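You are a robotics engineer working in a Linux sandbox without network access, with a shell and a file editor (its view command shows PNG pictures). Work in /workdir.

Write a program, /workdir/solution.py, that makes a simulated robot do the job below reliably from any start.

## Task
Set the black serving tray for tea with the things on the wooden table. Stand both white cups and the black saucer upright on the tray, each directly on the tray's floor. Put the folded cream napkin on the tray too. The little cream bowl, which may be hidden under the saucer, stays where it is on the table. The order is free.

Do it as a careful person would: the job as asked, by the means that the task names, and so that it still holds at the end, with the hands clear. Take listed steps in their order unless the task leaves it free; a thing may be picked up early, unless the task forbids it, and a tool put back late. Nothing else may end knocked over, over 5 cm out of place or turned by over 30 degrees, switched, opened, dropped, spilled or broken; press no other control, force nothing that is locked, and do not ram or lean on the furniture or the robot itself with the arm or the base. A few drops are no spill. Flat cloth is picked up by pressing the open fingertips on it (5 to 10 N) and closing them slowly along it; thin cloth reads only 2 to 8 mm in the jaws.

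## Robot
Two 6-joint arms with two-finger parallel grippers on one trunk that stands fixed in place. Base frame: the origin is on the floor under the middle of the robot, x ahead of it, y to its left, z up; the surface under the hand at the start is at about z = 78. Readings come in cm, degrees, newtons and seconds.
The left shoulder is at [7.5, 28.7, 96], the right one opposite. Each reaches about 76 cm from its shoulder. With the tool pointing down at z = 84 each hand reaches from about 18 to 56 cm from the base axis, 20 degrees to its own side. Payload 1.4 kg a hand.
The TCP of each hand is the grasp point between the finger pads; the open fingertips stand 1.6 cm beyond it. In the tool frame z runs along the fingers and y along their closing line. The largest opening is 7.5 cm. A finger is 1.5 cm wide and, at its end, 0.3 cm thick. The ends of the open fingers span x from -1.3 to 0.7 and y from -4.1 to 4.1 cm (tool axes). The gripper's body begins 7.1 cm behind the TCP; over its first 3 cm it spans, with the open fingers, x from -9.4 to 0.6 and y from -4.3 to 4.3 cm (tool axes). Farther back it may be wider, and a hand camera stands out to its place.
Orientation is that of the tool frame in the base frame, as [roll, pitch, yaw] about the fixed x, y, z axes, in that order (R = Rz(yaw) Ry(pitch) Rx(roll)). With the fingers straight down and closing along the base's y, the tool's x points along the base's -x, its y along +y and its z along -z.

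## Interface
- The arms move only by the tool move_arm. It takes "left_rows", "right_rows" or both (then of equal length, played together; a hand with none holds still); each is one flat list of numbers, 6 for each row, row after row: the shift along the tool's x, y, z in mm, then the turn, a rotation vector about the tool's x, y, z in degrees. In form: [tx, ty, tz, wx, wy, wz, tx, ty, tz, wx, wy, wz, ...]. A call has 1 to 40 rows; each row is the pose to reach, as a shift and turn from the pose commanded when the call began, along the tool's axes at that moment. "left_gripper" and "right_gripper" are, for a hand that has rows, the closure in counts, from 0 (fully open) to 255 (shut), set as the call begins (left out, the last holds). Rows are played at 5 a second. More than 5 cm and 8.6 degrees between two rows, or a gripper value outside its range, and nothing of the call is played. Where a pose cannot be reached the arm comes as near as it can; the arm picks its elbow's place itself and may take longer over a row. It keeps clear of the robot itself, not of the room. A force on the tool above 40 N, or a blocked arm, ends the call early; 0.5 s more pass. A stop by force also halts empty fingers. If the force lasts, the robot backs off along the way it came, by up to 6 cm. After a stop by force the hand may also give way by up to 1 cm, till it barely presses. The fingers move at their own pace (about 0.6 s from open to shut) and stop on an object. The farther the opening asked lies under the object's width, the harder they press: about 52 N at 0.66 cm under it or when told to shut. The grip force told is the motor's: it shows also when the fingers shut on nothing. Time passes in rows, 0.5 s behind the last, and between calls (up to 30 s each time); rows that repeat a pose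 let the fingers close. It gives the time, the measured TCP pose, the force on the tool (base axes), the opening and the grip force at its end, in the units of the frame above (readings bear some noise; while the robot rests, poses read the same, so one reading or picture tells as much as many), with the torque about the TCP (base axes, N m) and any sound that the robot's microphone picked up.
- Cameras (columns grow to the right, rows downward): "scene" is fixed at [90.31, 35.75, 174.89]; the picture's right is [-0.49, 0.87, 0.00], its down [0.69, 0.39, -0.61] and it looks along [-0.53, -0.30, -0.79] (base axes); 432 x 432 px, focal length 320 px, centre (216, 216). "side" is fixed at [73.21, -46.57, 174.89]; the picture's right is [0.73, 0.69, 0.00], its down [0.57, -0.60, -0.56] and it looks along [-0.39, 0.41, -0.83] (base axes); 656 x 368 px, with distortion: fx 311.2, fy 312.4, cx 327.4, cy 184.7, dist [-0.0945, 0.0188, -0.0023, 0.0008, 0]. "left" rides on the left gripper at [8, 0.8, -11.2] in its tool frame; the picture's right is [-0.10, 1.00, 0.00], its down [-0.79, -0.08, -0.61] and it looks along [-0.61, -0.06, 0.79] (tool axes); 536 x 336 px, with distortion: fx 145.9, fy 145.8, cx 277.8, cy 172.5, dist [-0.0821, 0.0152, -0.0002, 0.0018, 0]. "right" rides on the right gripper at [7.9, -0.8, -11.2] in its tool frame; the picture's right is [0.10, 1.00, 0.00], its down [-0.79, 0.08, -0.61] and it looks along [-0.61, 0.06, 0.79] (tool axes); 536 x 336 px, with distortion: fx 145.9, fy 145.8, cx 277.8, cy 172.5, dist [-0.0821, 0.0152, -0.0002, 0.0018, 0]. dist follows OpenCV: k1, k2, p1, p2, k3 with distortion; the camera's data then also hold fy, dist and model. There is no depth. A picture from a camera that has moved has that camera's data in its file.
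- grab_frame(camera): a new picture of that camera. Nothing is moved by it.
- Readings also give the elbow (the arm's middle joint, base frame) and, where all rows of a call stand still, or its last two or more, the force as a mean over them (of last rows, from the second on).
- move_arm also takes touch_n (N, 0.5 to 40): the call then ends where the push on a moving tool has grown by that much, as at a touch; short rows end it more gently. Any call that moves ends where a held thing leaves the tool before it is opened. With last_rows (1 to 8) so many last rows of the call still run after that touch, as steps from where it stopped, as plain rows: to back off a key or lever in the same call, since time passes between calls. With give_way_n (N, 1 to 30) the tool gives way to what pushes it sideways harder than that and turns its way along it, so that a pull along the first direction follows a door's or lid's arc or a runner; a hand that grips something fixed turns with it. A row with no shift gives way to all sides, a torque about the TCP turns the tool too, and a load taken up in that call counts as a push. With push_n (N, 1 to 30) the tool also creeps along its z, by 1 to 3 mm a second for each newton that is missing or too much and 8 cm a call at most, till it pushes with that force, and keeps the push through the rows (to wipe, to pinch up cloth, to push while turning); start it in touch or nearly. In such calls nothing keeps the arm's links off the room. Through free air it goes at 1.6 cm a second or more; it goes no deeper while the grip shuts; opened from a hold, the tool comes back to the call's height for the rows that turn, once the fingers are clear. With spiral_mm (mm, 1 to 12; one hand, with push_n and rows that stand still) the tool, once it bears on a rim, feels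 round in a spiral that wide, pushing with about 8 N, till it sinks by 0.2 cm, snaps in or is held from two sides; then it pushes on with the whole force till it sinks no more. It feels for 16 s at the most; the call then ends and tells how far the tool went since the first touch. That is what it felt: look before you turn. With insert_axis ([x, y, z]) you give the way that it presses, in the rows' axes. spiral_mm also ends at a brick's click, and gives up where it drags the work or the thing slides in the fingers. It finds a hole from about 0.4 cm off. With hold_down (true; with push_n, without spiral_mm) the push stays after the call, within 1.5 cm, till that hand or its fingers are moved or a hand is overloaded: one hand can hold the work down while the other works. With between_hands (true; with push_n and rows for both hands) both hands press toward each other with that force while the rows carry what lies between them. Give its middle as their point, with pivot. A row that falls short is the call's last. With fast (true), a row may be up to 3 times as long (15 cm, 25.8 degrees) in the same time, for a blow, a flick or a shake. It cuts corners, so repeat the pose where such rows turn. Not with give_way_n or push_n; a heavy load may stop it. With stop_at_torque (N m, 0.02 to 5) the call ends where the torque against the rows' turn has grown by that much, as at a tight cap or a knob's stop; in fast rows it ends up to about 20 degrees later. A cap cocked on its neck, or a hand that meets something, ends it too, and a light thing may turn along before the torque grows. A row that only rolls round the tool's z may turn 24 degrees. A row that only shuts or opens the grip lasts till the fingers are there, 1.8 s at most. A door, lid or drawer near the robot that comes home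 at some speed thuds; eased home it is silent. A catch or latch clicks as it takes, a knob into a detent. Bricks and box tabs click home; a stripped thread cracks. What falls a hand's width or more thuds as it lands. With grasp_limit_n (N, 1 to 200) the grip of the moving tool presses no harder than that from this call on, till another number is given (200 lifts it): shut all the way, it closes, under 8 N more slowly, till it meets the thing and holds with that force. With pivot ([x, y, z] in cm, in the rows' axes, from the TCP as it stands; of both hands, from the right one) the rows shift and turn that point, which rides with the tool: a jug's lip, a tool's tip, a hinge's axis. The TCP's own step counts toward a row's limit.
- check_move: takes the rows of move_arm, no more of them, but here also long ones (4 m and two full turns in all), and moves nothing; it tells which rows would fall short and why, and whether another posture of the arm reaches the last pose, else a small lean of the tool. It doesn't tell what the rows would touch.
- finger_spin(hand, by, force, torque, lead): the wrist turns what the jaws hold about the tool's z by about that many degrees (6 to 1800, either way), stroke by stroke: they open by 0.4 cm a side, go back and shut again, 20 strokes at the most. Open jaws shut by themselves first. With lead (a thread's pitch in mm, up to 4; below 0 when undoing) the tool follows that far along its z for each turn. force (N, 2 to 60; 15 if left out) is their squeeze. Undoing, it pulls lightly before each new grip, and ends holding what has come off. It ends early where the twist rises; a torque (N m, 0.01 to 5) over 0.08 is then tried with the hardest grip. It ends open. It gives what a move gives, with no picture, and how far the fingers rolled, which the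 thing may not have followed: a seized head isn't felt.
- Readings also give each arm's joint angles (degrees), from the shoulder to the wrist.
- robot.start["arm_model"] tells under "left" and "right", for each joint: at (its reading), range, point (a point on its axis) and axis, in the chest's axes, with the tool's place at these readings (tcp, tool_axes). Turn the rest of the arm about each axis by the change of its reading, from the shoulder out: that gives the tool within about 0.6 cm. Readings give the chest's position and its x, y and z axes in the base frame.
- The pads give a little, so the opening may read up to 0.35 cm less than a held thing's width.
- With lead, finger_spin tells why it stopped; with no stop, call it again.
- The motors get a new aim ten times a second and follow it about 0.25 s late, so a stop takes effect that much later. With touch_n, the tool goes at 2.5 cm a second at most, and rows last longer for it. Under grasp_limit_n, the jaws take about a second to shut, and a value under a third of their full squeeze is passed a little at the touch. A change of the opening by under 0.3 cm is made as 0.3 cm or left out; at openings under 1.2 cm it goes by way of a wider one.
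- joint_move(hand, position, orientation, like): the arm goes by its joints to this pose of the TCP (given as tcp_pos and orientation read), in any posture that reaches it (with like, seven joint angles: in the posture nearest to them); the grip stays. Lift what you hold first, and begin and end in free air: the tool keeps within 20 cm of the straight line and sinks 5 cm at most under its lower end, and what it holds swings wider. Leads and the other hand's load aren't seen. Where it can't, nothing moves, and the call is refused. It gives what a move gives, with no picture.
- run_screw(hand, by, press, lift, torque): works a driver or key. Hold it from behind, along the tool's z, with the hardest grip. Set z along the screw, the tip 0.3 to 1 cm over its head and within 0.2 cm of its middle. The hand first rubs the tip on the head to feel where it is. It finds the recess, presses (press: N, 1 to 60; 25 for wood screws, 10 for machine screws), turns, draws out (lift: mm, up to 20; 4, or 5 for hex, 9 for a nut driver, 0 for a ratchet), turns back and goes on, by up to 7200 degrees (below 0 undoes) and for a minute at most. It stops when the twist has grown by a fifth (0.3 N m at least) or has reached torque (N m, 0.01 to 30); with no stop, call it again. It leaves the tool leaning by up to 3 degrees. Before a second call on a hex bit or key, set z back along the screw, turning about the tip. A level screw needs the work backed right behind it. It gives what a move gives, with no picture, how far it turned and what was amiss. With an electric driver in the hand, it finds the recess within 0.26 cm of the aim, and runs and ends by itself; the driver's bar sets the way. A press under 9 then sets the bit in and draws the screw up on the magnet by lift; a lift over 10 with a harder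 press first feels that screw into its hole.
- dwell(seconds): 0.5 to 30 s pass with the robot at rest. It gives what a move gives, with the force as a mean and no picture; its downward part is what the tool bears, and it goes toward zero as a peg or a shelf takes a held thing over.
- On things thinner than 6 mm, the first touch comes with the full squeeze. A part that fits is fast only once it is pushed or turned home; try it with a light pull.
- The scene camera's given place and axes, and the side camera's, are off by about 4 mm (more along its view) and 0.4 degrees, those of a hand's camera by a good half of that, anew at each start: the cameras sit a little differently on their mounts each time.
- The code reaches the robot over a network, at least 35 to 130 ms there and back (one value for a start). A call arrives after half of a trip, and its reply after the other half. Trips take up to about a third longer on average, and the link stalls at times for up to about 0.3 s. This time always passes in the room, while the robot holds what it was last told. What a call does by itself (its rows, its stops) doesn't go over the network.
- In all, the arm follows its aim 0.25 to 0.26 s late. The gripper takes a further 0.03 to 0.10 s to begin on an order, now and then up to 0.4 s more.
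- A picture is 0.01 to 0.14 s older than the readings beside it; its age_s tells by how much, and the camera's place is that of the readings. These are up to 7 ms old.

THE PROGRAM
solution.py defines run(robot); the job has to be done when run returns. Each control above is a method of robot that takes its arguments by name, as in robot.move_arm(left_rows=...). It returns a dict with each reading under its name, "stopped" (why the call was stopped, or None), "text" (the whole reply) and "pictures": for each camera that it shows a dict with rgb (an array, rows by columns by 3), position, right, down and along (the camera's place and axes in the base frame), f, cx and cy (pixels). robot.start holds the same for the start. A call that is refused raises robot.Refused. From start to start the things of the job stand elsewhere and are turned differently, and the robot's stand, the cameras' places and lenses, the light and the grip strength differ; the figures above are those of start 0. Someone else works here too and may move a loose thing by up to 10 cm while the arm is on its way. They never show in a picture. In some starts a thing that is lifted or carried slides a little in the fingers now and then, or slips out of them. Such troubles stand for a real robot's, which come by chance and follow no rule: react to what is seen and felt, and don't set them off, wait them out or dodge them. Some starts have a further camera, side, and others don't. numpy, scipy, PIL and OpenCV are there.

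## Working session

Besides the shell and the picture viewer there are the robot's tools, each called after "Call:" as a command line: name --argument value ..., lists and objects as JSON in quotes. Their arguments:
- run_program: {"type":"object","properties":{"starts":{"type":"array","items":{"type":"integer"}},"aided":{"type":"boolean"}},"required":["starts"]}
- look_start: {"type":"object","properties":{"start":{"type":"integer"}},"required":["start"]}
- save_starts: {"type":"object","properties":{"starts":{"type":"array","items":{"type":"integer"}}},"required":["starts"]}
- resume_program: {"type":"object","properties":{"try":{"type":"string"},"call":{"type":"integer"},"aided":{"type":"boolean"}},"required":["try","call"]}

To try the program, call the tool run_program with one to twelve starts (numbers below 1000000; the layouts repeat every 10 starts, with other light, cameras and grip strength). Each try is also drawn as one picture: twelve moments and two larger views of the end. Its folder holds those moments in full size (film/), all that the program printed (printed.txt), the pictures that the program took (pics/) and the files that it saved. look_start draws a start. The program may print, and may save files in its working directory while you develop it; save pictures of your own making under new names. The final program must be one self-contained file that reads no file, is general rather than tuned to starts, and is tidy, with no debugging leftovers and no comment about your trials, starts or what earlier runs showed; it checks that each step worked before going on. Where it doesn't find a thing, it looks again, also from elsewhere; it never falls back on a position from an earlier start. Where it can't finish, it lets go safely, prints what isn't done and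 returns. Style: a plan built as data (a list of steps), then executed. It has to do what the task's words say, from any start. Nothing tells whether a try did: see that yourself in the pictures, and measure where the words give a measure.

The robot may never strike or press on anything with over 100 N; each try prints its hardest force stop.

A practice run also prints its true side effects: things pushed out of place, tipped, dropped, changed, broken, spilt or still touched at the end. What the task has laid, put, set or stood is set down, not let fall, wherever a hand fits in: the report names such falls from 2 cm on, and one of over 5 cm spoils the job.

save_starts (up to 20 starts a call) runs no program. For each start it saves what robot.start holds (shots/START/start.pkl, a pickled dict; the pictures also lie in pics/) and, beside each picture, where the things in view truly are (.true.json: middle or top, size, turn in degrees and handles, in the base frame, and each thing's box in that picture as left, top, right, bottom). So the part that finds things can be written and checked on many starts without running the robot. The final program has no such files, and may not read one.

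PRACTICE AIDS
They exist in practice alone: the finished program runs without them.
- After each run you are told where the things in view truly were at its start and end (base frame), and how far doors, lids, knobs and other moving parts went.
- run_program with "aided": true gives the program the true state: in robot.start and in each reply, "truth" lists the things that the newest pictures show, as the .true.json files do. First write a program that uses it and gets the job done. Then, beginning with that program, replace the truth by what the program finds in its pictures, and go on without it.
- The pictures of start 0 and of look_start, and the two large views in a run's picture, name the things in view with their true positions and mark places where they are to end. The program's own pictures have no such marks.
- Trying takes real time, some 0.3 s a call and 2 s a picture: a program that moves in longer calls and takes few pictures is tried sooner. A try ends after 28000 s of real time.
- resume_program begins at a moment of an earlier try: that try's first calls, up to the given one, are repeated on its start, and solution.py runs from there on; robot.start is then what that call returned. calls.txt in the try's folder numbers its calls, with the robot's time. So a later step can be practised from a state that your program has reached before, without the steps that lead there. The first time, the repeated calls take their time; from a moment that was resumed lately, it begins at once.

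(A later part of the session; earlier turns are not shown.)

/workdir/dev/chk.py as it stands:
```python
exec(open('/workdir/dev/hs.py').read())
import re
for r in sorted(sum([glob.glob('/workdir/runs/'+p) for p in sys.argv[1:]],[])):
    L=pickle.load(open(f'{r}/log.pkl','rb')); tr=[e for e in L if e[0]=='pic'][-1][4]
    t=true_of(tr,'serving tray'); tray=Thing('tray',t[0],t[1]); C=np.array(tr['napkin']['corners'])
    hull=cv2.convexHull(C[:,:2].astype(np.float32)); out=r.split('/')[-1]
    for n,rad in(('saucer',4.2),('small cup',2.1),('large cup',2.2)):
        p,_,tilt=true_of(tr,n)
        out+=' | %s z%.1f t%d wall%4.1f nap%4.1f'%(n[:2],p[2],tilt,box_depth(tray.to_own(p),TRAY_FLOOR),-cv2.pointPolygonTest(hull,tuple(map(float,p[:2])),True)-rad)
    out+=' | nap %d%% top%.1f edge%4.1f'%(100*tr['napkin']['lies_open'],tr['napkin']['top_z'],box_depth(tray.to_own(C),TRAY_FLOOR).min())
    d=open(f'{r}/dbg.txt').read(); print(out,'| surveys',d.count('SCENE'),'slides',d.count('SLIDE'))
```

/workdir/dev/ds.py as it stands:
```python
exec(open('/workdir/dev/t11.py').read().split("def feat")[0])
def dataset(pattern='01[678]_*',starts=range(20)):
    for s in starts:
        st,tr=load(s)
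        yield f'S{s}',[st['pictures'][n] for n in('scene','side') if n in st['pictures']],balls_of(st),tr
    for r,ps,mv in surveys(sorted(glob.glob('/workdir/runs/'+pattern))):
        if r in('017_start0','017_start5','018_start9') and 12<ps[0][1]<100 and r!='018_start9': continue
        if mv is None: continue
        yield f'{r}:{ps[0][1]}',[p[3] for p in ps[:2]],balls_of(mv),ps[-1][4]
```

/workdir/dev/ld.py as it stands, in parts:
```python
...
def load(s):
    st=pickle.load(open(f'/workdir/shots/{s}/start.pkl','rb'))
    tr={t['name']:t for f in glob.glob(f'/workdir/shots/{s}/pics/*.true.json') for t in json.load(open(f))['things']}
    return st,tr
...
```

```bash
cd /workdir; grep -n "SCENE\|Trying\|Not done\|DISH" runs/038_start34/dbg.txt | cut -c1-420 | tail -40; export OMP_NUM_THREADS=1 OPENBLAS_NUM_THREADS=1; cd dev; python3 chk.py '038_*'
```

```text
3:3 | SCENE | tray[40.7  6.2 78. ] e[0.3 0.  0. ] y-0 | saucer[ 53. -35.  81.] e[-0.  0.  0.] | napkin[ 72.8 -28.7  78. ] e[-0.1  0.3] h[10.1  5.5] y67 | bowl[ 53. -35.  78.] e[-0.  0.  0.] | cup[ 31.5 -25.3  78. ] e[-0.1  0.3  0. ] y2 | cup[59.3 34.4 78. ] e[-0.1  0.4  0. ] y2
9:    6 DISH [ 53.3 -36.4  82. ] e[ 0.3 -1.4  1. ] [-4.  3.] q0.72 s0.89
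11:    8 DISH [ 53.9 -36.6  82. ] e[ 0.9 -1.6  1. ] [-4.2  3.3] q0.70 s0.90
27:22 | SCENE | tray[40.1  6.3 78. ] e[-0.3  0.1  0. ] y0 | saucer[47.7  1.3 78.3] e[-0.3  0.2  0. ] | napkin[ 72.8 -28.7  78. ] e[-0.1  0.3] h[10.1  5.5] y67 | bowl[ 53.  -34.9  78. ] e[-0.   0.1  0. ] | cup[ 31.5 -25.3  78. ] e[-0.1  0.3  0. ] y2 | cup[59.4 34.5 78. ] e[-0.1  0.5  0. ] y2
43:34 | SCENE | tray[40.1  6.4 78. ] e[-0.3  0.2  0. ] y0 | saucer[47.7  1.3 78.3] e[-0.3  0.2  0. ] | napkin[ 67.6 -23.6  78. ] e[-0.   0.3] h[10.   5.5] y48 | bowl[ 53.  -34.9  78. ] e[-0.   0.1  0. ] | cup[ 31.5 -25.3  78. ] e[-0.1  0.3  0. ] y2 | cup[59.4 34.5 78. ] e[-0.1  0.5  0. ] y7
80:67 | SCENE | tray[40.6  6.4 78. ] e[0.2 0.2 0. ] y0 | saucer[47.8  1.4 78.3] e[-0.2  0.3  0. ] | napkin[29.7 17.5 78.3] e[-0.9  1.2] h[8.4 6.4] y9 | bowl[ 53.  -34.9  78. ] e[-0.   0.1  0. ] | cup[ 31.5 -25.3  78. ] e[-0.1  0.3  0. ] y2 | cup[59.3 34.4 78. ] e[-0.1  0.4  0. ] y2
94:77 | SCENE | tray[40.5  6.5 78. ] e[0.1 0.3 0. ] y1 | saucer[47.8  1.6 78.3] e[-0.2  0.5  0. ] | napkin[33.6 12.7 78.3] e[-0.2  0.6] h[9.2 6. ] y6 | bowl[ 53.  -34.9  78. ] e[-0.   0.1  0. ] | cup[ 31.5 -25.3  78. ] e[-0.1  0.3  0. ] y2 | cup[59.4 34.5 78. ] e[-0.1  0.5  0. ] y2
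101:    80 DISH [ 30.2 -27.1  79.2] e[-1.4 -1.5  1.2] y2 [-4.2  3.8] q0.67 s0.92
103:    82 DISH [ 30.3 -26.9  79.3] e[-1.3 -1.4  1.3] y2 [-3.5  4.6] q0.64 s0.89
117:94 | SCENE | tray[40.3  6.5 78. ] e[-0.1  0.3  0. ] y1 | saucer[47.2  0.5 78.7] e[-0.8 -0.6  0.4] LEANS [5.3 5.3] | napkin[32.9 13.4 78.3] e[-0.9  1.3] h[9.9 5.4] y5 | bowl[ 53.  -34.9  78. ] e[-0.   0.1  0. ] | cup[59.4 34.5 78. ] e[-0.1  0.5  0. ] y7 | cup[40.1  8.  79.6] e[8.8 6.5 1.3] y112 LEANS [-4.6 39.9]
128:103 | SCENE | tray[40.2  6.3 78. ] e[-0.2  0.1  0. ] y0 | saucer[49.   1.2 78.3] e[-0.1  0.2  0. ] | napkin[32.9 13.2 78.3] e[-0.9  1. ] h[9.9 5.6] y4 | bowl[ 53.  -34.9  78. ] e[-0.   0.1  0. ] | cup[59.3 34.4 78. ] e[-0.1  0.4  0. ] y2
141:116 | SCENE | tray[40.3  6.3 78. ] e[-0.1  0.1  0. ] y0 | saucer[49.2  1.2 78.3] e[0.1 0.2 0. ] | napkin[33.1 13.1 78.3] e[-0.7  0.9] h[9.8 5.6] y3 | bowl[ 53. -35.  78.] e[ 0.  0. -0.] | cup[59.3 34.1 78. ] e[-0.2  0.1  0. ] y-3 | cup[31.3  1.7 78.3] e[0.  0.3 0. ] y2
148:    119 DISH [60.2 33.6 78. ] e[ 0.8 -0.4 -0. ] y-3 [-2.5 -0.8] q0.52 s0.92
150:    121 DISH [60.1 34.  77.9] e[ 0.7 -0.1 -0.1] y-3 [-3.3 -0.9] q0.52 s0.93
165:134 | SCENE | tray[40.2  6.5 78. ] e[-0.2  0.3  0. ] y1 | saucer[48.7  1.4 78.3] e[-0.3  0.4  0. ] | napkin[32.9 13.2 78.3] e[-0.9  1. ] h[9.9 5.6] y4 | bowl[ 53.  -34.9  78. ] e[-0.   0.1  0. ] | cup[52.6 13.6 78.3] e[-0.1  0.3  0. ] y51 | cup[31.   2.2 78.3] e[-0.2  0.8  0. ] y2
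181:147 | SCENE | tray[40.2  6.4 78. ] e[-0.2  0.2  0. ] y1 | saucer[48.7  1.4 78.3] e[-0.3  0.4  0. ] | napkin[34.4 14.7 78.3] e[-0.2  1.3] h[9.4 5.3] y-6 | bowl[ 53.  -34.9  78. ] e[-0.   0.1  0. ] | cup[52.6 13.6 78.3] e[-0.1  0.2  0. ] y51 | cup[36.3  7.8 79.6] e[5.  6.3 1.3] y112 LEANS [-4.6 39.9]
187:    149 DISH [34.4 10.7 82. ] e[3.1 9.2 3.7] y112 [-49.1  -7.8] q0.22 s1.00
188:Trying to stand the second cup on the tray: the hand does not see the cup where it was.
191:152 | SCENE | tray[40.2  6.5 78. ] e[-0.2  0.3  0. ] y1 | saucer[48.7  1.5 78.3] e[-0.3  0.5  0. ] | napkin[34.4 14.7 78.3] e[-0.2  1.3] h[9.4 5.3] y-6 | bowl[ 53.  -34.9  78. ] e[-0.   0.1  0. ] | cup[52.6 13.6 78.3] e[-0.1  0.2  0. ] y51 | cup[36.1  9.8 78.3] e[4.9 8.3 0. ] y-53
198:    155 DISH [35.6  8.8 76.6] e[ 4.4  7.3 -1.7] y-53 [-7.4  0.6] q0.33 s1.00
199:Trying to stand the second cup on the tray: the hand does not see the cup where it was.
201:157 | SCENE | tray[40.2  6.4 78. ] e[-0.2  0.2  0. ] y1 | saucer[48.7  1.5 78.3] e[-0.3  0.5  0. ] | napkin[34.4 14.7 78.3] e[-0.2  1.3] h[9.4 5.3] y-6 | bowl[ 53.  -34.9  78. ] e[-0.   0.1  0. ] | cup[52.6 13.6 78.3] e[-0.1  0.2  0. ] y51 | cup[36.1  9.8 78.3] e[4.8 8.3 0. ] y-53
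207:    159 DISH [29.7 12.7 80.2] e[-1.6 11.3  1.9] y-53 [-4.5  3.1] q0.24 s1.00
208:Trying to stand the second cup on the tray: the hand does not see the cup where it was.
210:161 | SCENE | tray[40.3  6.4 78. ] e[-0.1  0.2  0. ] y1 | saucer[48.7  1.4 78.3] e[-0.3  0.4  0. ] | napkin[34.4 14.7 78.3] e[-0.2  1.3] h[9.4 5.3] y-6 | bowl[ 53.  -34.9  78. ] e[-0.   0.1  0. ] | cup[52.6 13.6 78.3] e[-0.1  0.2  0. ] y51 | cup[36.1  9.8 78.3] e[4.8 8.3 0. ] y-53
217:    164 DISH [33.1 14.4 78.8] e[ 1.9 12.9  0.5] y-53 [-4.1  4.2] q0.29 s0.97
218:Trying to stand the second cup on the tray: the hand does not see the cup where it was.
221:167 | SCENE | tray[40.1  6.9 78. ] e[-0.3  0.7  0. ] y-0 | saucer[48.8  1.6 78.3] e[-0.2  0.6  0. ] | napkin[34.4 14.7 78.3] e[-0.2  1.3] h[9.4 5.4] y-5 | bowl[ 53.  -34.9  78. ] e[-0.   0.1  0. ] | cup[52.6 13.6 78.3] e[-0.1  0.3  0. ] y51 | cup[36.1  9.8 78.3] e[4.8 8.3 0. ] y-53
228:    170 DISH [33.6 13.7 79.7] e[ 2.3 12.3  1.4] y-53 [-2.1  2.9] q0.28 s1.00
230:    172 DISH [33.2 16.9 79. ] e[ 2.  15.4  0.7] y-53 [6.5 5.4] q0.28 s0.94
231:Trying to stand the second cup on the tray: the hand does not see the cup where it was.
235:176 | SCENE | tray[40.2  6.4 78. ] e[-0.2  0.2  0. ] y1 | saucer[48.6  1.4 78.3] e[-0.4  0.4  0. ] | napkin[34.4 14.7 78.3] e[-0.2  1.3] h[9.3 5.4] y-5 | bowl[ 53.  -34.9  78. ] e[-0.   0.1  0. ] | cup[52.6 13.6 78.3] e[-0.1  0.2  0. ] y51 | cup[36.1  9.8 78.3] e[4.8 8.3 0. ] y-53
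241:    178 DISH [38.9 11.1 75.9] e[ 7.6  9.6 -2.4] y-53 [-6.2 -1.3] q0.29 s0.90
243:    180 DISH [39.4 11.9 75.2] e[ 8.1 10.4 -3.1] y-53 [-7.9  1.7] q0.32 s0.86
245:    182 DISH [39.2 11.6 75.8] e[ 8.  10.1 -2.5] y-53 [-11.9   2.9] q0.25 s0.88
250:Trying to stand the second cup on the tray: the cup is not in the fingers.
253:189 | SCENE | tray[40.2  6.4 78. ] e[-0.2  0.2  0. ] y1 | saucer[48.7  1.4 78.3] e[-0.3  0.4  0. ] | napkin[34.4 14.7 78.3] e[-0.2  1.3] h[9.4 5.3] y-6 | bowl[ 53.  -34.9  78. ] e[-0.   0.1  0. ] | cup[52.5 13.6 78.3] e[-0.1  0.2  0. ] y51 | cup[36.1  9.8 78.3] e[4.8 8.3 0. ] y-53
255:Not done: stand the second cup on the tray.
038_start20 | sa z78.3 t0 wall 8.2 nap 3.4 | sm z78.3 t0 wall 7.7 nap 4.8 | la z78.3 t0 wall 4.3 nap 1.7 | nap 24% top81.2 edge 1.0 | surveys 7 slides 1
038_start220 | sa z78.3 t0 wall 6.8 nap 3.7 | sm z78.3 t0 wall 6.6 nap 6.7 | la z78.3 t0 wall 5.2 nap 3.1 | nap 23% top81.3 edge 1.8 | surveys 6 slides 1
038_start221 | sa z78.3 t0 wall 7.3 nap 5.0 | sm z78.3 t0 wall 5.5 nap 5.4 | la z78.3 t0 wall 6.1 nap 5.7 | nap 23% top81.5 edge 1.2 | surveys 5 slides 0
038_start222 | sa z78.3 t0 wall 7.5 nap 5.6 | sm z78.3 t0 wall 4.8 nap 5.2 | la z78.3 t0 wall 5.8 nap 3.4 | nap 26% top80.5 edge 0.1 | surveys 8 slides 2
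038_start223 | sa z78.3 t0 wall 8.2 nap 5.5 | sm z78.3 t0 wall 5.3 nap 6.0 | la z78.3 t0 wall 5.2 nap 5.7 | nap 24% top81.0 edge-0.1 | surveys 7 slides 1
038_start224 | sa z78.3 t0 wall 9.7 nap 3.2 | sm z78.3 t0 wall 3.4 nap 7.0 | la z78.3 t0 wall 6.9 nap 5.6 | nap 22% top81.8 edge 1.4 | surveys 12 slides 7
038_start225 | sa z78.3 t0 wall 8.7 nap 5.3 | sm z78.3 t0 wall 5.5 nap 5.7 | la z78.3 t0 wall 8.0 nap 4.9 | nap 26% top80.3 edge-0.3 | surveys 7 slides 2
038_start226 | sa z78.3 t0 wall 7.4 nap 6.8 | sm z78.3 t0 wall 6.2 nap 5.0 | la z78.3 t0 wall 5.5 nap 3.3 | nap 24% top81.1 edge-0.9 | surveys 6 slides 1
038_start227 | sa z78.3 t0 wall 7.2 nap 5.1 | sm z78.3 t0 wall 4.8 nap 5.5 | la z78.3 t0 wall 6.8 nap 4.4 | nap 25% top80.5 edge-0.3 | surveys 8 slides 1
038_start228 | sa z78.3 t0 wall 8.2 nap 5.1 | sm z78.3 t0 wall 6.5 nap 6.4 | la z78.3 t0 wall 4.6 nap 4.0 | nap 25% top80.3 edge 0.2 | surveys 6 slides 1
038_start229 | sa z78.3 t0 wall 8.3 nap 4.9 | sm z78.3 t0 wall 6.8 nap 5.7 | la z78.3 t0 wall 5.8 nap 7.9 | nap 24% top80.8 edge-0.5 | surveys 6 slides 1
038_start34 | sa z78.3 t0 wall 7.8 nap 5.6 | sm z78.3 t0 wall 5.1 nap 6.7 | la z78.3 t0 wall 7.8 nap 4.4 | nap 25% top81.5 edge 1.0 | surveys 16 slides 4
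```

```bash
cd /workdir; cat dev/t37.py; sed -n 1,400p runs/038_start224/dbg.txt | cut -c1-330 | awk '$1>=50 && $1<=100 || /^    /' | sed -n 1,140p
```

```text
exec(open('/workdir/dev/ds.py').read())
ims=[]
for key,n in [a.split('=') for a in sys.argv[1:]]:
  n={'s':'small cup','l':'large cup','z':'saucer','n':'napkin','b':'tasting bowl'}[n]
  for name,pics,balls,tr in dataset(key.split(':')[0],[]):
    if name!=key: continue
    views=[View(p,balls) for p in pics]; before=Scene(bowl=Thing('bowl',true_of(tr,'tasting bowl')[0])) if int(key.split(':')[1])>5 else Scene()
    sc=read_scene(views,before); print(name,tr[n])
    print([(s.thing.kind,s.thing.foot.round(1),round(s.quality,2),round(s.seen,2),[(round(f.quality,2),round(f.seen,2)) for f in s.fits]) for s in round_things(views,sc,before)])
    for v,o in zip(views,sc.offsets):
        im=draw(v,[(t.to_base(SHAPES[t.kind])+o,(255,0,0)) for t in sc.solids()]+[(t.to_base(HANDLE)+o,(0,0,255)) for t in sc.cups],scale=4,gamma=0.9)
        m=(v.project(true_of(tr,n)[0]+3*UP)*4).astype(int)+300
        ims.append(np.pad(im,((300,300),(300,300),(0,0)))[m[1]-150:m[1]+150,m[0]-150:m[0]+150].copy())
save(ims,4,'/workdir/pics/m1.png')
    ARRANGE saucer[48.3  0.9] napkin[35.1 14.6]y355 cup[32.6  0.2] cup[51.8 14.1] gap 1.2
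    TRANSFER right tilt 57 [-6.8  0.   1.8] 324.0 336.0
    5 PLUMB [ 3.6 -3.9]
    5 DISH [ 53.2 -36.3  79.9] e[ 0.2 -1.3 -1.1] [-5.1  4.7] q0.67 s0.97
    7 DISH [ 54.3 -35.3  79.8] e[ 1.3 -0.3 -1.2] [-5.   5.4] q0.57 s0.88
    CARRY top 6.0
    HELD [0.5 0.2 0. ] true e[ 1.2 -1.   2. ]
    PLACE [47.9  0.6 78.3]
    ARRANGE napkin[33.8 15.8]y355 cup[32.3 -0.5] cup[52.9 14.6] gap 0.1
    DRAG [-6.  6.  0.]
    SLIDE napkin right [ 72.  -26.8  78.4] [-6.  6.  0.]
    25 PLUMB [ 1.8 -3.7]
    NAPKIN shift [-0.3 -1.6  0. ] e[-0.1 -0.4]
    ARRANGE napkin[33.8 15.7]y355 cup[32.3 -0.6] cup[52.8 14.6] gap 0.1
    DRAG [0. 0. 0.]
    ARRANGE napkin[33.8 15.7]y355 cup[32.3 -0.6] cup[52.8 14.6] gap 0.1
    36 PLUMB [ 2.4 -4.8]
    NAPKIN shift [-0.6 -1.1  0. ] e[-0.3  0.1]
    38 PLUMB [ 2.5 -4.8]
50 r move<pinch_napkin t143 [ 57.  -22.8  98. ] el51 Fz -1.0 w 0.45  [napkin [ 57.5 -22.7 100.3   5. ]]
51 r swing<lay_napkin t151 [23.  16.  97.9] el55 Fz -2.7 w 0.45  [napkin [ 21.3  17.2 100.1   5. ]]
53 pic  [napkin [ 21.8  17.1 100.1   5. ]]
    53 PLUMB [ 4.3 -0.4]
54 r lay_napkin<set_napkin t158 [37.8 15.5 80.1] el40 Fz 2.4 w 0.45  [napkin [31.8 16.  82.4 17. ]]
55 r press<press_until t160 [37.9 15.6 79.8] el39 Fz 5.8 w 0.45 
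56 r grip<lay_napkin t161 [38.  15.6 79.8] el38 Fz 3.4 w 1.54  [napkin [32.3 16.2 82.5 19. ]]
57 r grip<lay_napkin t163 [38.1 15.7 79.8] el39 Fz 3.8 w 3.05  [napkin [31.6 16.6 82.7 19. ]]
58 r grip<lay_napkin t164 [38.1 15.7 79.8] el38 Fz 1.7 w 4.54  [napkin [31.1 16.7 82.9 19. ]]
59 r press<press_until t166 [38.  15.7 79.7] el38 Fz 6.2 w 4.54 
60 r grip<lay_napkin t167 [38.1 15.7 79.7] el38 Fz 6.3 w 6.02  [napkin [30.6 16.7 83.  19. ]]
61 r grip<lay_napkin t169 [38.1 15.7 79.7] el38 Fz 6.4 w 7.5  [napkin [30.2 16.8 83.1 18. ]]
62 r press<lay_napkin t170 [38.1 15.7 79.8] el38 Fz 3.3 w 7.5 
63 r move<lay_napkin t173 [36.8 13.7 84. ] el43 Fz -1.1 w 7.5  [napkin [30.3 16.5 83.2 19. ]]
64 r move<rise t175 [35.1 11.2 92.2] el45 Fz -3.5 w 7.5 
65 r swing<travel t183 [ 36.3 -38.   99.2] el92 Fz 1.5 w 7.5 
66 r swing<travel t188 [ 19.6 -46.   98. ] el114 Fz 1.8 w 7.5 
67 | SCENE | tray[40.1  7.3 78. ] e[-0.3  1.1  0. ] y-0 | saucer[46.6  3.5 78.3] e[0.2 1.4 0. ] | napkin[27.2 19.  78.3] e[-3.1  2.5] h[8.7 6.4] y173 | bowl[ 53.3 -34.   78. ] e[0.3 1.  0. ] | cup[ 31.6 -24.5  78. ] e[-0.   1.1  0. ] y2 | cup[59.7 35.6 78. ] e[0.3 1.5 0. ] y2
    ARRANGE napkin[32.4 14.9]y173 cup[32.2 -0.4] cup[52.7 14.8] gap 0.0
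    ARRANGE napkin[32.4 14.9]y173 cup[32.2 -0.4] cup[52.7 14.8] gap 0.0
    SLIDE napkin right [28.4 18.  78.7] [ 5.2 -4.1  0. ]
68 r swing<travel t202 [27.5 17.1 91.8] el43 Fz -2.2 w 0.0 
69 r move<travel t203 [27.9 17.8 88.3] el47 Fz 1.2 w 0.0 
    70 PLUMB [ 6.4 -1.3]
72 r grip<let_go t205 [27.9 17.8 88. ] el47 Fz 0.0 w 2.41 
73 r move<rise t206 [27.5 16.9 92.3] el44 Fz -1.2 w 2.41 
74 r swing<travel t214 [ 19.3 -46.2  98.2] el114 Fz 1.4 w 2.41 
75 | SCENE | tray[40.2  7.2 78. ] e[-0.2  1.   0. ] y-1 | saucer[46.7  3.4 78.3] e[0.3 1.3 0. ] | napkin[27.2 19.  78.3] e[-3.1  2.5] h[8.8 6.5] y173 | bowl[ 53.3 -34.   78. ] e[0.3 1.  0. ] | cup[ 31.6 -24.5  78. ] e[-0.   1.1  0. ] y2 | cup[59.7 35.6 78. ] e[0.3 1.5 0. ] y2
    ARRANGE napkin[32.5 14.8]y173 cup[32.3 -0.4] cup[52.8 14.7] gap 0.0
    ARRANGE napkin[32.5 14.8]y173 cup[32.3 -0.4] cup[52.8 14.7] gap 0.0
    SLIDE napkin right [28.4 18.  78.7] [ 5.2 -4.1  0. ]
76 r swing<travel t229 [27.2 17.1 92.5] el44 Fz -3.1 w 0.0 
77 r move<travel t231 [28.  17.8 88. ] el47 Fz -0.1 w 0.0 
    78 PLUMB [ 6.4 -1.3]
80 r grip<let_go t232 [28.  17.8 87.9] el47 Fz 0.7 w 2.41 
81 r move<rise t234 [27.6 17.  92.3] el44 Fz -1.9 w 2.41 
82 r swing<travel t242 [ 19.4 -46.4  98.4] el113 Fz 2.9 w 2.41 
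83 | SCENE | tray[40.2  7.2 78. ] e[-0.2  1.   0. ] y-0 | saucer[46.7  3.4 78.3] e[0.3 1.3 0. ] | napkin[27.2 19.  78.3] e[-3.1  2.5] h[8.7 6.5] y173 | bowl[ 53.3 -34.   78. ] e[0.3 1.  0. ] | cup[ 31.6 -24.5  78. ] e[-0.1  1.1  0. ] y2 | cup[59.7 35.5 78. ] e[0.3 1.5 0. ] y2
    ARRANGE napkin[32.4 14.7]y173 cup[32.2 -0.5] cup[52.7 14.7] gap 0.0
    ARRANGE napkin[32.4 14.7]y173 cup[32.2 -0.5] cup[52.7 14.7] gap 0.0
    SLIDE napkin right [28.4 18.  78.7] [ 5.1 -4.2  0. ]
84 r swing<travel t257 [27.4 17.2 92.5] el42 Fz -2.3 w 0.0 
85 r move<travel t258 [27.9 18.  88.3] el47 Fz 1.4 w 0.0 
    86 PLUMB [ 6.3 -1.3]
88 r grip<let_go t260 [27.9 18.  88. ] el48 Fz 0.6 w 2.41 
89 r move<rise t262 [27.5 17.2 92. ] el42 Fz -2.3 w 2.41 
90 r swing<travel t270 [ 19.5 -46.1  98.1] el114 Fz 2.9 w 2.41 
91 | SCENE | tray[40.5  7.4 78. ] e[0.1 1.2 0. ] y-2 | saucer[46.9  3.4 78.3] e[0.5 1.3 0. ] | napkin[27.2 18.9 78.3] e[-3.1  2.4] h[8.8 6.4] y173 | bowl[ 53.3 -34.   78. ] e[0.3 1.  0. ] | cup[ 31.6 -24.5  78. ] e[-0.   1.1  0. ] y2 | cup[59.7 35.6 78. ] e[0.3 1.5 0. ] y2
    ARRANGE napkin[33.  15.3]y173 cup[32.4  0.1] cup[53.2 14.6] gap 0.2
    ARRANGE napkin[33.  15.3]y173 cup[32.4  0.1] cup[53.2 14.6] gap 0.2
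    SLIDE napkin right [28.5 18.1 78.7] [ 5.8 -3.7  0. ]
92 r swing<travel t285 [27.9 17.  92.3] el43 Fz 1.5 w 0.0 
93 r move<travel t286 [28.1 17.9 88.5] el47 Fz 1.3 w 0.0 
    94 PLUMB [ 6.1 -1.5]
    NAPKIN shift [0. 0. 0.] e[-3.1  2.4]
96 r move<slide t289 [28.  18.  81.9] el58 Fz 1.4 w 0.0  [napkin [30.6 16.6 82.5 19. ]]
97 r touch_down<slide t292 [28.2 18.4 79.5] el60 Fz 3.0 w 0.0  [napkin [30.6 16.5 81.6 18. ]]
98 r move<slide t295 [34.1 15.2 79.5] el58 Fz 1.6 w 0.0  [napkin [35.3 13.3 81.6 21. ]]
99 r move<slide t297 [34.  14.5 82.5] el49 Fz -0.6 w 0.0 
100 r move<rise t299 [32.5 11.9 92. ] el49 Fz -2.1 w 0.0 
    ARRANGE cup[31.4  0.7] cup[52.8 14.7] gap 1.2
    ARRANGE cup[31.4  0.7] cup[52.8 14.7] gap 1.2
    TRANSFER right tilt 9 [-0.3  4.3  5.1] 12.0 12.0
    104 PLUMB [ 5.2 -1.3]
    104 DISH [ 30.7 -27.2  79. ] e[-1.  -1.6  1. ] y2 [-5.1  3.4] q0.66 s0.94
    106 DISH [ 30.7 -27.2  79.1] e[-0.9 -1.6  1.1] y2 [-4.8  5.2] q0.62 s0.89
    CARRY top 4.5
    HELD [0.5 2.  0. ] true e[ 0.3 -1.8  0.4] y41
    PLACE [30.9 -1.3 78.3]
    ARRANGE napkin[33.3 15.6]y177 cup[53.  14.6] gap -0.2
    ARRANGE napkin[33.3 15.6]y177 cup[53.  14.6] gap -0.2
    SLIDE napkin left [33.8 15.8 78.7] [0.9 0.4 0. ]
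    122 PLUMB [ 4.  -1.8]
    NAPKIN shift [-0.2 -0.8  0. ] e[-3.1  1.1]
    ARRANGE napkin[33.  15.3]y170 cup[53.  14.6] gap -0.2
    ARRANGE napkin[33.  15.3]y170 cup[53.  14.6] gap -0.2
    SLIDE napkin right [33.3 15.2 78.7] [ 1.2 -0.2  0. ]
    133 PLUMB [ 3.9 -0.1]
    NAPKIN shift [ 0.2 -2.6  0. ] e[-4.3 -0.3]
    ARRANGE cup[53.1 14.3] gap 1.7
    ARRANGE cup[53.1 14.3] gap 1.7
    TRANSFER left tilt 21 [-0.3  4.3  5. ] 24.0 60.0
    143 PLUMB [2.5 2.1]
    143 DISH [59.9 33.7 78. ] e[ 0.5 -0.4 -0. ] y2 [-2.5 -1.2] q0.62 s1.00
    145 DISH [59.8 33.7 78.1] e[ 0.4 -0.3  0.1] y2 [-4.  -1.4] q0.49 s0.88
    CARRY top 4.5
    HELD [-0.3  1.8  0. ] true e[ 0.3 -0.7 -0.2] y113
    PLACE [53.4 12.5 78.3]
```

```bash
cd /workdir; cat dev/ds.py | head -60; ls runs/038_start34/pics | head -60; sed -n 95,185p runs/038_start34/dbg.txt | cut -c1-260
```

```text
exec(open('/workdir/dev/t11.py').read().split("def feat")[0])
def dataset(pattern='01[678]_*',starts=range(20)):
    for s in starts:
        st,tr=load(s)
        yield f'S{s}',[st['pictures'][n] for n in('scene','side') if n in st['pictures']],balls_of(st),tr
    for r,ps,mv in surveys(sorted(glob.glob('/workdir/runs/'+pattern))):
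        if r in('017_start0','017_start5','018_start9') and 12<ps[0][1]<100 and r!='018_start9': continue
        if mv is None: continue
        yield f'{r}:{ps[0][1]}',[p[3] for p in ps[:2]],balls_of(mv),ps[-1][4]
000_left.json
000_left.png
000_right.json
000_right.png
000_scene.json
000_scene.png
000_side.json
000_side.png
004_scene.json
004_scene.png
008_right.json
008_right.png
010_right.json
010_right.png
018_scene.json
018_scene.png
029_scene.json
029_scene.png
034_right.json
034_right.png
045_scene.json
045_scene.png
049_right.json
049_right.png
051_right.json
051_right.png
069_scene.json
069_scene.png
070_right.json
070_right.png
088_scene.json
088_scene.png
092_right.json
092_right.png
100_scene.json
100_scene.png
104_right.json
104_right.png
106_right.json
106_right.png
112_scene.json
112_scene.png
120_scene.json
120_scene.png
130_scene.json
130_scene.png
132_right.json
132_right.png
135_right.json
135_right.png
139_left.json
139_left.png
142_left.json
142_left.png
145_scene.json
145_scene.png
149_left.json
149_left.png
151_left.json
151_left.png
    ARRANGE cup[31.8 -0.3] cup[52.2 14. ] gap 1.5
    ARRANGE cup[31.8 -0.3] cup[52.2 14. ] gap 1.5
    TRANSFER right tilt 9 [-0.3  4.3  5.1] 0.0 0.0
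78 r swing<travel t239 [ 31.2 -20.8  92.2] el113 Fz 0.0 w 4.41 
79 r move<travel t240 [ 31.1 -21.   90.9] el115 Fz 1.1 w 4.41 
    80 PLUMB [ 4.3 -3. ]
    80 DISH [ 30.2 -27.1  79.2] e[-1.4 -1.5  1.2] y2 [-4.2  3.8] q0.67 s0.92
81 r move<pick_dish t242 [ 30.5 -22.   89. ] el116 Fz 0.6 w 4.41 
    82 DISH [ 30.3 -26.9  79.3] e[-1.3 -1.4  1.3] y2 [-3.5  4.6] q0.64 s0.89
83 r move<pick_dish t244 [ 30.4 -22.5  83.4] el124 Fz 1.6 w 4.41 
84 r grip<pick_dish t248 [ 30.4 -22.5  83.2] el124 Fz 1.1 w 0.67  [large cup [ 30.9 -25.8  78.  -47.    1. ]]
    CARRY top 4.5
85 r move<bring_dish t249 [ 30.4 -22.4  87. ] el119 Fz -4.5 w 0.67  [large cup [ 30.9 -25.7  81.6 -47.    2. ]]
86 r bring_dish<set_dish t253 [31.5  4.  87.2] el59 Fz -3.3 w 0.67  [large cup [ 31.6   1.4  81.5 -47.    4. ]]
    HELD [0. 0. 0.] true e[ 0.2 -1.6  0.5] y47
    PLACE [31.8 -0.3 78.3]
88 r move<release_dish t255 [31.4  4.  85.4] el62 Fz -0.7 w 0.67  [large cup [ 31.5   1.3  79.8 -47.    4. ]]
89 r touch_down<release_dish t258 [31.4  4.  84. ] el64 Fz 2.7 w 0.67  [large cup [ 31.5   1.3  78.3 -47.    4. ]]
90 r grip<release_dish t260 [31.4  4.  83.8] el64 Fz 1.5 w 2.46  [large cup [ 31.3   1.5  78.3 -47.    0. ]]
91 r move<release_dish t263 [31.4  4.  89. ] el56 Fz -1.4 w 2.46 
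92 r move<rise t264 [29.1  0.8 91.8] el70 Fz 1.4 w 2.46 
93 r swing<travel t271 [ 19.2 -46.2  98.3] el114 Fz 2.4 w 2.46 
94 | SCENE | tray[40.3  6.5 78. ] e[-0.1  0.3  0. ] y1 | saucer[47.2  0.5 78.7] e[-0.8 -0.6  0.4] LEANS [5.3 5.3] | napkin[32.9 13.4 78.3] e[-0.9  1.3] h[9.9 5.4] y5 | bowl[ 53.  -34.9  78. ] e[-0.   0.1  0. ] | cup[59.4 34.5 78. ] e[-0.1  0.5  0. ] y7 | cup[4
    ARRANGE saucer[49.1 -0. ] napkin[34.7 13.6]y5 cup[51.8 13.7] cup[34.8  1.4] gap 0.7
    SLIDE saucer right [48.6  0.1 78.8] [ 1.9 -0.5 -0.4]
95 r swing<travel t282 [48.2  0.2 92.2] el41 Fz -3.9 w 0.0 
96 r move<travel t284 [48.1  0.1 88.2] el54 Fz -2.7 w 0.0 
97 r move<slide t286 [48.3  0.2 83. ] el61 Fz 1.5 w 0.0 
98 r touch_down<slide t289 [48.3  0.2 79.7] el65 Fz 3.5 w 0.0 
99 r move<slide t290 [50.1 -0.1 79.7] el58 Fz 2.0 w 0.0  [saucer [ 49.1   1.   78.3 -38.    0. ]]
100 r move<slide t292 [50.2 -0.5 82.5] el51 Fz -2.1 w 0.0 
101 r move<rise t294 [48.5 -1.7 92.4] el43 Fz -1.8 w 0.0 
102 r swing<travel t300 [ 19.4 -45.9  98. ] el115 Fz 1.7 w 0.0 
103 | SCENE | tray[40.2  6.3 78. ] e[-0.2  0.1  0. ] y0 | saucer[49.   1.2 78.3] e[-0.1  0.2  0. ] | napkin[32.9 13.2 78.3] e[-0.9  1. ] h[9.9 5.6] y4 | bowl[ 53.  -34.9  78. ] e[-0.   0.1  0. ] | cup[59.3 34.4 78. ] e[-0.1  0.4  0. ] y2
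104 r swing<travel t307 [ 41.3 -37.5 107.7] el82 Fz -4.6 w 0.0 
    105 PLUMB [ 1.  -5.1]
106 r swing<travel t310 [ 19.5 -45.8  98.1] el114 Fz 2.1 w 0.0 
107 r swing<travel t315 [ 38.5 -14.8 107.8] el83 Fz 3.4 w 0.0 
    108 PLUMB [ 3.3 -3.7]
109 r swing<travel t320 [ 19.  -45.7  98.1] el115 Fz -0.9 w 0.0 
110 l swing<travel t325 [ 38.8  14.8 108. ] el81 Fz -6.7 w 7.51 
    111 PLUMB [ 3.9 -0.7]
112 l swing<travel t330 [19.3 46.2 98. ] el114 Fz -1.6 w 7.51 
113 l swing<travel t334 [ 41.9  33.3 108. ] el82 Fz -6.4 w 7.51 
    114 PLUMB [2.4 0.8]
115 l swing<travel t337 [19.6 46.1 98.1] el114 Fz 1.3 w 7.51 
116 | SCENE | tray[40.3  6.3 78. ] e[-0.1  0.1  0. ] y0 | saucer[49.2  1.2 78.3] e[0.1 0.2 0. ] | napkin[33.1 13.1 78.3] e[-0.7  0.9] h[9.8 5.6] y3 | bowl[ 53. -35.  78.] e[ 0.  0. -0.] | cup[59.3 34.1 78. ] e[-0.2  0.1  0. ] y-3 | cup[31.3  1.7 78.3] e[0.  0.
    ARRANGE cup[51.9 13.9] gap 1.3
    ARRANGE cup[51.9 13.9] gap 1.3
    TRANSFER left tilt 21 [-0.3  4.3  5. ] 24.0 72.0
117 l swing<travel t364 [57.6 37.9 92.2] el45 Fz -3.7 w 4.41 
118 l move<travel t365 [56.9 37.7 90.3] el49 Fz -1.7 w 4.41 
    119 PLUMB None
    119 DISH [60.2 33.6 78. ] e[ 0.8 -0.4 -0. ] y-3 [-2.5 -0.8] q0.52 s0.92
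120 l move<pick_dish t366 [58.4 37.9 88.4] el52 Fz 2.0 w 4.41 
    121 DISH [60.1 34.  77.9] e[ 0.7 -0.1 -0.1] y-3 [-3.3 -0.9] q0.52 s0.93
122 l move<pick_dish t369 [58.  37.9 82.5] el61 Fz 1.2 w 4.41 
123 l grip<pick_dish t373 [58.  37.8 82.3] el61 Fz 1.1 w 0.72  [small cup [  59.7   33.9   78.  -144.     1. ]]
    CARRY top 4.5
124 l move<bring_dish t375 [57.6 37.9 85. ] el56 Fz -3.6 w 0.7  [small cup [  59.3   34.1   80.4 -142.     3. ]]
125 l move<bring_dish t376 [58.  37.9 86.4] el56 Fz -2.9 w 0.7  [small cup [  59.8   34.2   81.8 -142.     2. ]]
126 l bring_dish<set_dish t379 [47.3 15.1 86.3] el87 Fz -1.7 w 0.7  [small cup [ 50.9  14.3  82.  -96.    4. ]]
    HELD [-0.3  0.8  0. ] true e[ 0.5 -0.3 -0.1] y96
    PLACE [52.2 13.2 78.3]
128 l move<release_dish t382 [47.9 14.2 84.7] el86 Fz -1.1 w 0.7  [small cup [ 51.6  13.5  80.6 -95.    4. ]]
129 l touch_down<release_dish t385 [48.7 13.9 82.4] el88 Fz 1.7 w 0.7  [small cup [ 52.5  13.2  78.5 -95.    4. ]]
130 l grip<release_dish t387 [48.8 13.8 82.4] el88 Fz 1.1 w 2.41  [small cup [ 52.6  13.3  78.3 -96.    0. ]]
131 l move<release_dish t389 [48.9 13.8 87.3] el80 Fz -2.0 w 2.41 
132 l move<rise t391 [48.8 13.9 92. ] el72 Fz -2.4 w 2.41 
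133 l swing<travel t397 [19.7 45.9 98.2] el114 Fz 1.4 w 2.41 
134 | SCENE | tray[40.2  6.5 78. ] e[-0.2  0.3  0. ] y1 | saucer[48.7  1.4 78.3] e[-0.3  0.4  0. ] | napkin[32.9 13.2 78.3] e[-0.9  1. ] h[9.9 5.6] y4 | bowl[ 53.  -34.9  78. ] e[-0.   0.1  0. ] | cup[52.6 13.6 78.3] e[-0.1  0.3  0. ] y51 | cup[31.   2.2 78.3]
    ARRANGE napkin[33.9 14.1]y4 gap 0.0
    ARRANGE napkin[33.9 14.1]y4 gap 0.0
    SLIDE napkin right [34.  14.1 78.7] [1.  0.9 0. ]
135 r swing<travel t409 [ 45.2 -20.9  98. ] el71 Fz 0.2 w 0.0 
136 r swing<travel t415 [34.5 13.8 92. ] el42 Fz -3.3 w 0.0 
137 r move<travel t417 [34.1 13.7 87.9] el53 Fz 1.3 w 0.0 
    138 PLUMB [ 4.  -0.3]
    NAPKIN shift [0. 0. 0.] e[-0.9  1. ]
140 r move<slide t419 [34.  13.8 82.2] el63 Fz 1.6 w 0.0 
141 r touch_down<slide t422 [34.2 14.3 79.7] el66 Fz 4.0 w 0.0  [napkin [34.  12.4 81.4 24. ]]
142 r move<slide t424 [35.2 15.3 79.8] el59 Fz 2.3 w 0.0  [napkin [34.7 13.4 81.6 24. ]]
143 r move<slide t426 [35.  14.9 82.6] el50 Fz -1.1 w 0.0 
144 r move<rise t428 [34.1 13.1 91.9] el42 Fz -1.3 w 0.0 
145 r swing<travel t436 [ 37.9 -37.   99.2] el88 Fz 0.3 w 0.0 
146 r swing<travel t442 [ 19.4 -46.   98.2] el114 Fz 2.5 w 0.0 
147 | SCENE | tray[40.2  6.4 78. ] e[-0.2  0.2  0. ] y1 | saucer[48.7  1.4 78.3] e[-0.3  0.4  0. ] | napkin[34.4 14.7 78.3] e[-0.2  1.3] h[9.4 5.3] y-6 | bowl[ 53.  -34.9  78. ] e[-0.   0.1  0. ] | cup[52.6 13.6 78.3] e[-0.1  0.2  0. ] y51 | cup[36.3  7.8 79.6
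    ARRANGE cup[31.7  1.7] gap 4.6
    ARRANGE cup[31.7  1.7] gap 4.6
    TRANSFER left tilt 9 [-0.3 -4.3  5.1] 0.0 0.0
148 l swing<travel t452 [35.  11.3 93.9] el118 Fz 1.3 w 4.41 
```

```bash
cd /workdir; python3 - <<'E'
import pickle,cv2,numpy as np
L=pickle.load(open('runs/038_start34/log.pkl','rb'))
ims=[]
for e in L:
    if e[0]=='pic' and e[1] in (94,103,134,147):
        im=np.asarray(e[3]['rgb'])[...,:3]
        ims.append(cv2.resize(im[90:290,110:330],None,fx=3,fy=3,interpolation=cv2.INTER_CUBIC))
cv2.imwrite('pics/m1.png',np.vstack([np.hstack(ims[:2]),np.hstack(ims[2:4])])[...,::-1])
E
```

```text
(no output)
```

View /workdir/pics/m1.png

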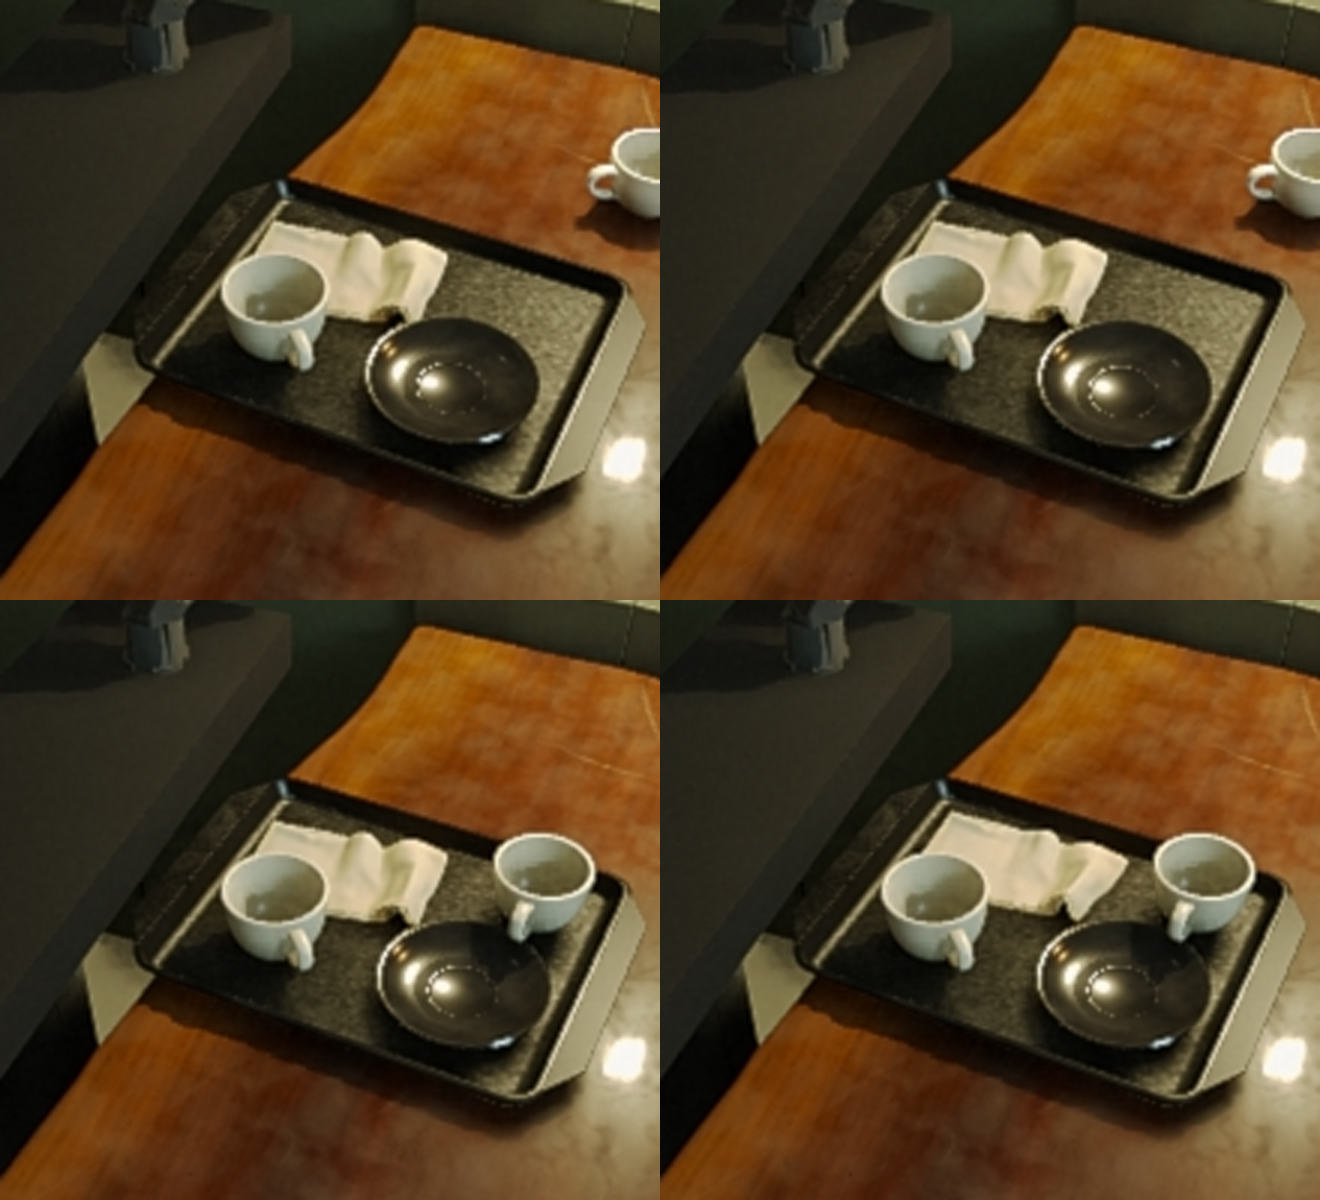

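```bash
cd /workdir/dev; cat t11.py | head -70; cat t22.py; ls ../runs | cut -d_ -f1 | sort | uniq -c | tr '\n' ' '; ls ../runs/*/log.pkl | cut -d/ -f3 | cut -d_ -f1 | sort | uniq -c | tr '\n' ' '
```

```text
exec(open('/workdir/dev/hs.py').read())
def surveys(runs):
    for r in runs:
        L=pickle.load(open(f'{r}/log.pkl','rb')); cur=[]; mv=None
        for e in L+[('move',0,None)]:
            if e[0]=='pic' and e[2] in('scene','side') and 'survey' in e[5]: cur.append(e)
            elif e[0]=='move':
                if cur: yield r.split('/')[-1],cur,mv
                cur=[]; mv=e[2]
def feat(view,points,normals,mode):
    pix=view.project(points); tang=normals[:,::-1]*(1,-1)
    rd=view.read
    seen=np.minimum(rd(view.open,pix+2*normals),rd(view.open,pix-2*normals))>.99
    L=view.fine
    def bump(d):
        a,b,c=rd(L,pix-d),rd(L,pix),rd(L,pix+d)
        return np.hypot(a-c,a+c-2*b)
    e=level_off(bump(1.2*normals))-level_off(bump(1.2*tang))
    ch=level_off(rd(view.blue,pix-2.5*normals)-rd(view.blue,pix+2.5*normals))
    return seen*(mode[0]*e+mode[1]*ch),seen
if __name__=='__main__':
  res={}
  for r,ps,mv in surveys(sorted(glob.glob('/workdir/runs/01[67]_*'))):
    tr=ps[-1][4]; t=true_of(tr,'serving tray'); s=true_of(tr,'saucer')
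    if r[-1] in '05' and ps[0][1]>12 and ps[0][1]<100: continue
    tray=Thing('tray',t[0],t[1]); on=box_depth(tray.to_own(s[0]),TRAY_FLOOR)>0
    views=[View(p[3],balls_of(mv)) for p in ps]
    for v in views:
        soft=cv2.GaussianBlur(v.rgb.astype(np.float32),(0,0),0.5); v.fine=np.log(soft.mean(2)+10)/0.15
        soft=cv2.GaussianBlur(v.rgb.astype(np.float32),(0,0),1.0); v.blue=(soft[...,0]+2*soft[...,2]-3*soft[...,1])/(soft.sum(2)+20)/0.06
        for n in('large cup','small cup'): v.cover(SHAPES['cup']*1.1+true_of(tr,n)[0])
    feet=tray.to_base(grid(np.arange(-13,13,.4),np.arange(-9.6,9.7,.4),[.3]))
    line=f'{r} {ps[0][1]:3d} on={int(on)} '
    for mode in((1,0),(0,1),(.6,.4)):
        for use in([0],[0,1]):
            tot=w=0
            for v in [views[i] for i in use if i<len(views)]:
                off=fit_outline(v,tray).thing.foot-tray.foot
                p,n=v.silhouette(SHAPES['saucer']+tray.foot,72)
                val,seen=feat(v,p-tray.foot+(feet+off)[:,None],n,mode); tot=tot+val.sum(1); w=w+seen.sum(1)
            sc=tot/np.maximum(w,50*len(use)); i=sc.argmax()
            line+=' | %.2f %4.1f'%(sc[i],length(feet[i]-s[0]) if on else -1)
    print(line)
exec(open('/workdir/dev/ds.py').read())
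import multiprocessing as mp
def job(a):
    name,pics,balls,tr=a; out=[]
    for k in (1,2):
        views=[View(p,balls) for p in pics[:k]]
        b=true_of(tr,'tasting bowl'); before=Scene()
        if ':' in name and int(name.split(':')[1])>5 and b:
            before.bowl=Thing('bowl',b[0]); before.tray=Thing("tray",*true_of(tr,"serving tray")[:2])
            s=true_of(tr,'saucer')[0]
            if not name.startswith('023'): before.handled=Thing('saucer',s+np.r_[np.random.default_rng(1).uniform(-1,1,2)*(4 if tr['saucer']['tilt']>2 else 1),0])
        t0=time.time(); sc=read_scene(views,before); t0=time.time()-t0
        if sc.tray is None: out.append(f'{name} {k} NO TRAY'); continue
        off=(sc.tray.foot-true_of(tr,'serving tray')[0])*(1,1,0); bad=''
        def chk(n,ths,tol):
            t=true_of(tr,n); ths=[th for th in ths if th]
            if not ths: return f' {n} MISSING tilt {t[2]}'
            th=min(ths,key=lambda th:length(th.foot-t[0]-off)); e=th.foot-t[0]-off
            tilt=np.degrees(np.arccos(min(th.lean[2,2],1)))
            if t[2]>3 or tilt>1:
                extra=''
                if 'cup' in n:
                    h=np.array(tr[n]['handles'][0]); extra=' handle err %.1f'%length(th.to_base(np.array([6.5,0,4.3]))-off-h)
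                    e=th.to_base(np.array([1.35,0,3.3]))-off-tr[n]['centre']
                else: e=th.to_base(1.15*UP)-off-tr[n]['centre']
                return f' [{n} {e} tilt {t[2]} seen {tilt:.0f}{extra}]'
            return f' {n} {e}' if length(e)>tol else ''
        bad=chk('saucer',[sc.saucer],1.5)+chk('napkin',[sc.napkin],2)+chk('large cup',sc.cups,1.5)+chk('small cup',sc.cups,1.5)+(chk('tasting bowl',[sc.bowl],2.5) if b else '')
        if bad or length(off)>2.5: out.append(f'{name} {k} off {off[:2]} {t0:.1f}s'+bad)
    return out
if __name__=='__main__':
    D=[]; seen=set()
    for pat in sys.argv[1:]:
        for d in dataset(pat,[]):
            key=(d[0].split(':')[0],str([np.round(np.array(d[3][n]['centre'])/2) for n in ('saucer','large cup','small cup')]),np.round(true_of(d[3],'napkin')[0][0]/8))
            if key not in seen: seen.add(key); D.append(d)
    print(len(D))
    with mp.Pool(2) as p: print(*sum(p.map(job,D,1),[]),sep='\n')
      1 002       1 003       1 004       1 005       1 006       1 007       1 008       1 009       1 010       1 011       1 012       1 013       1 014       1 015       1 016       5 017       7 018       6 019      10 020      12 021       8 022       8 023      10 024       1 025       1 026       1 027       1 028       1 029      10 030       8 031      12 037      12 038       1 002       1 003       1 004       1 005       1 006       1 007       1 008       1 009       1 010       1 011       1 012       1 013       1 015       1 016       5 017       7 018       6 019      10 020      12 021       8 022       8 023       1 025      10 030       8 031      12 037      12 038 
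```

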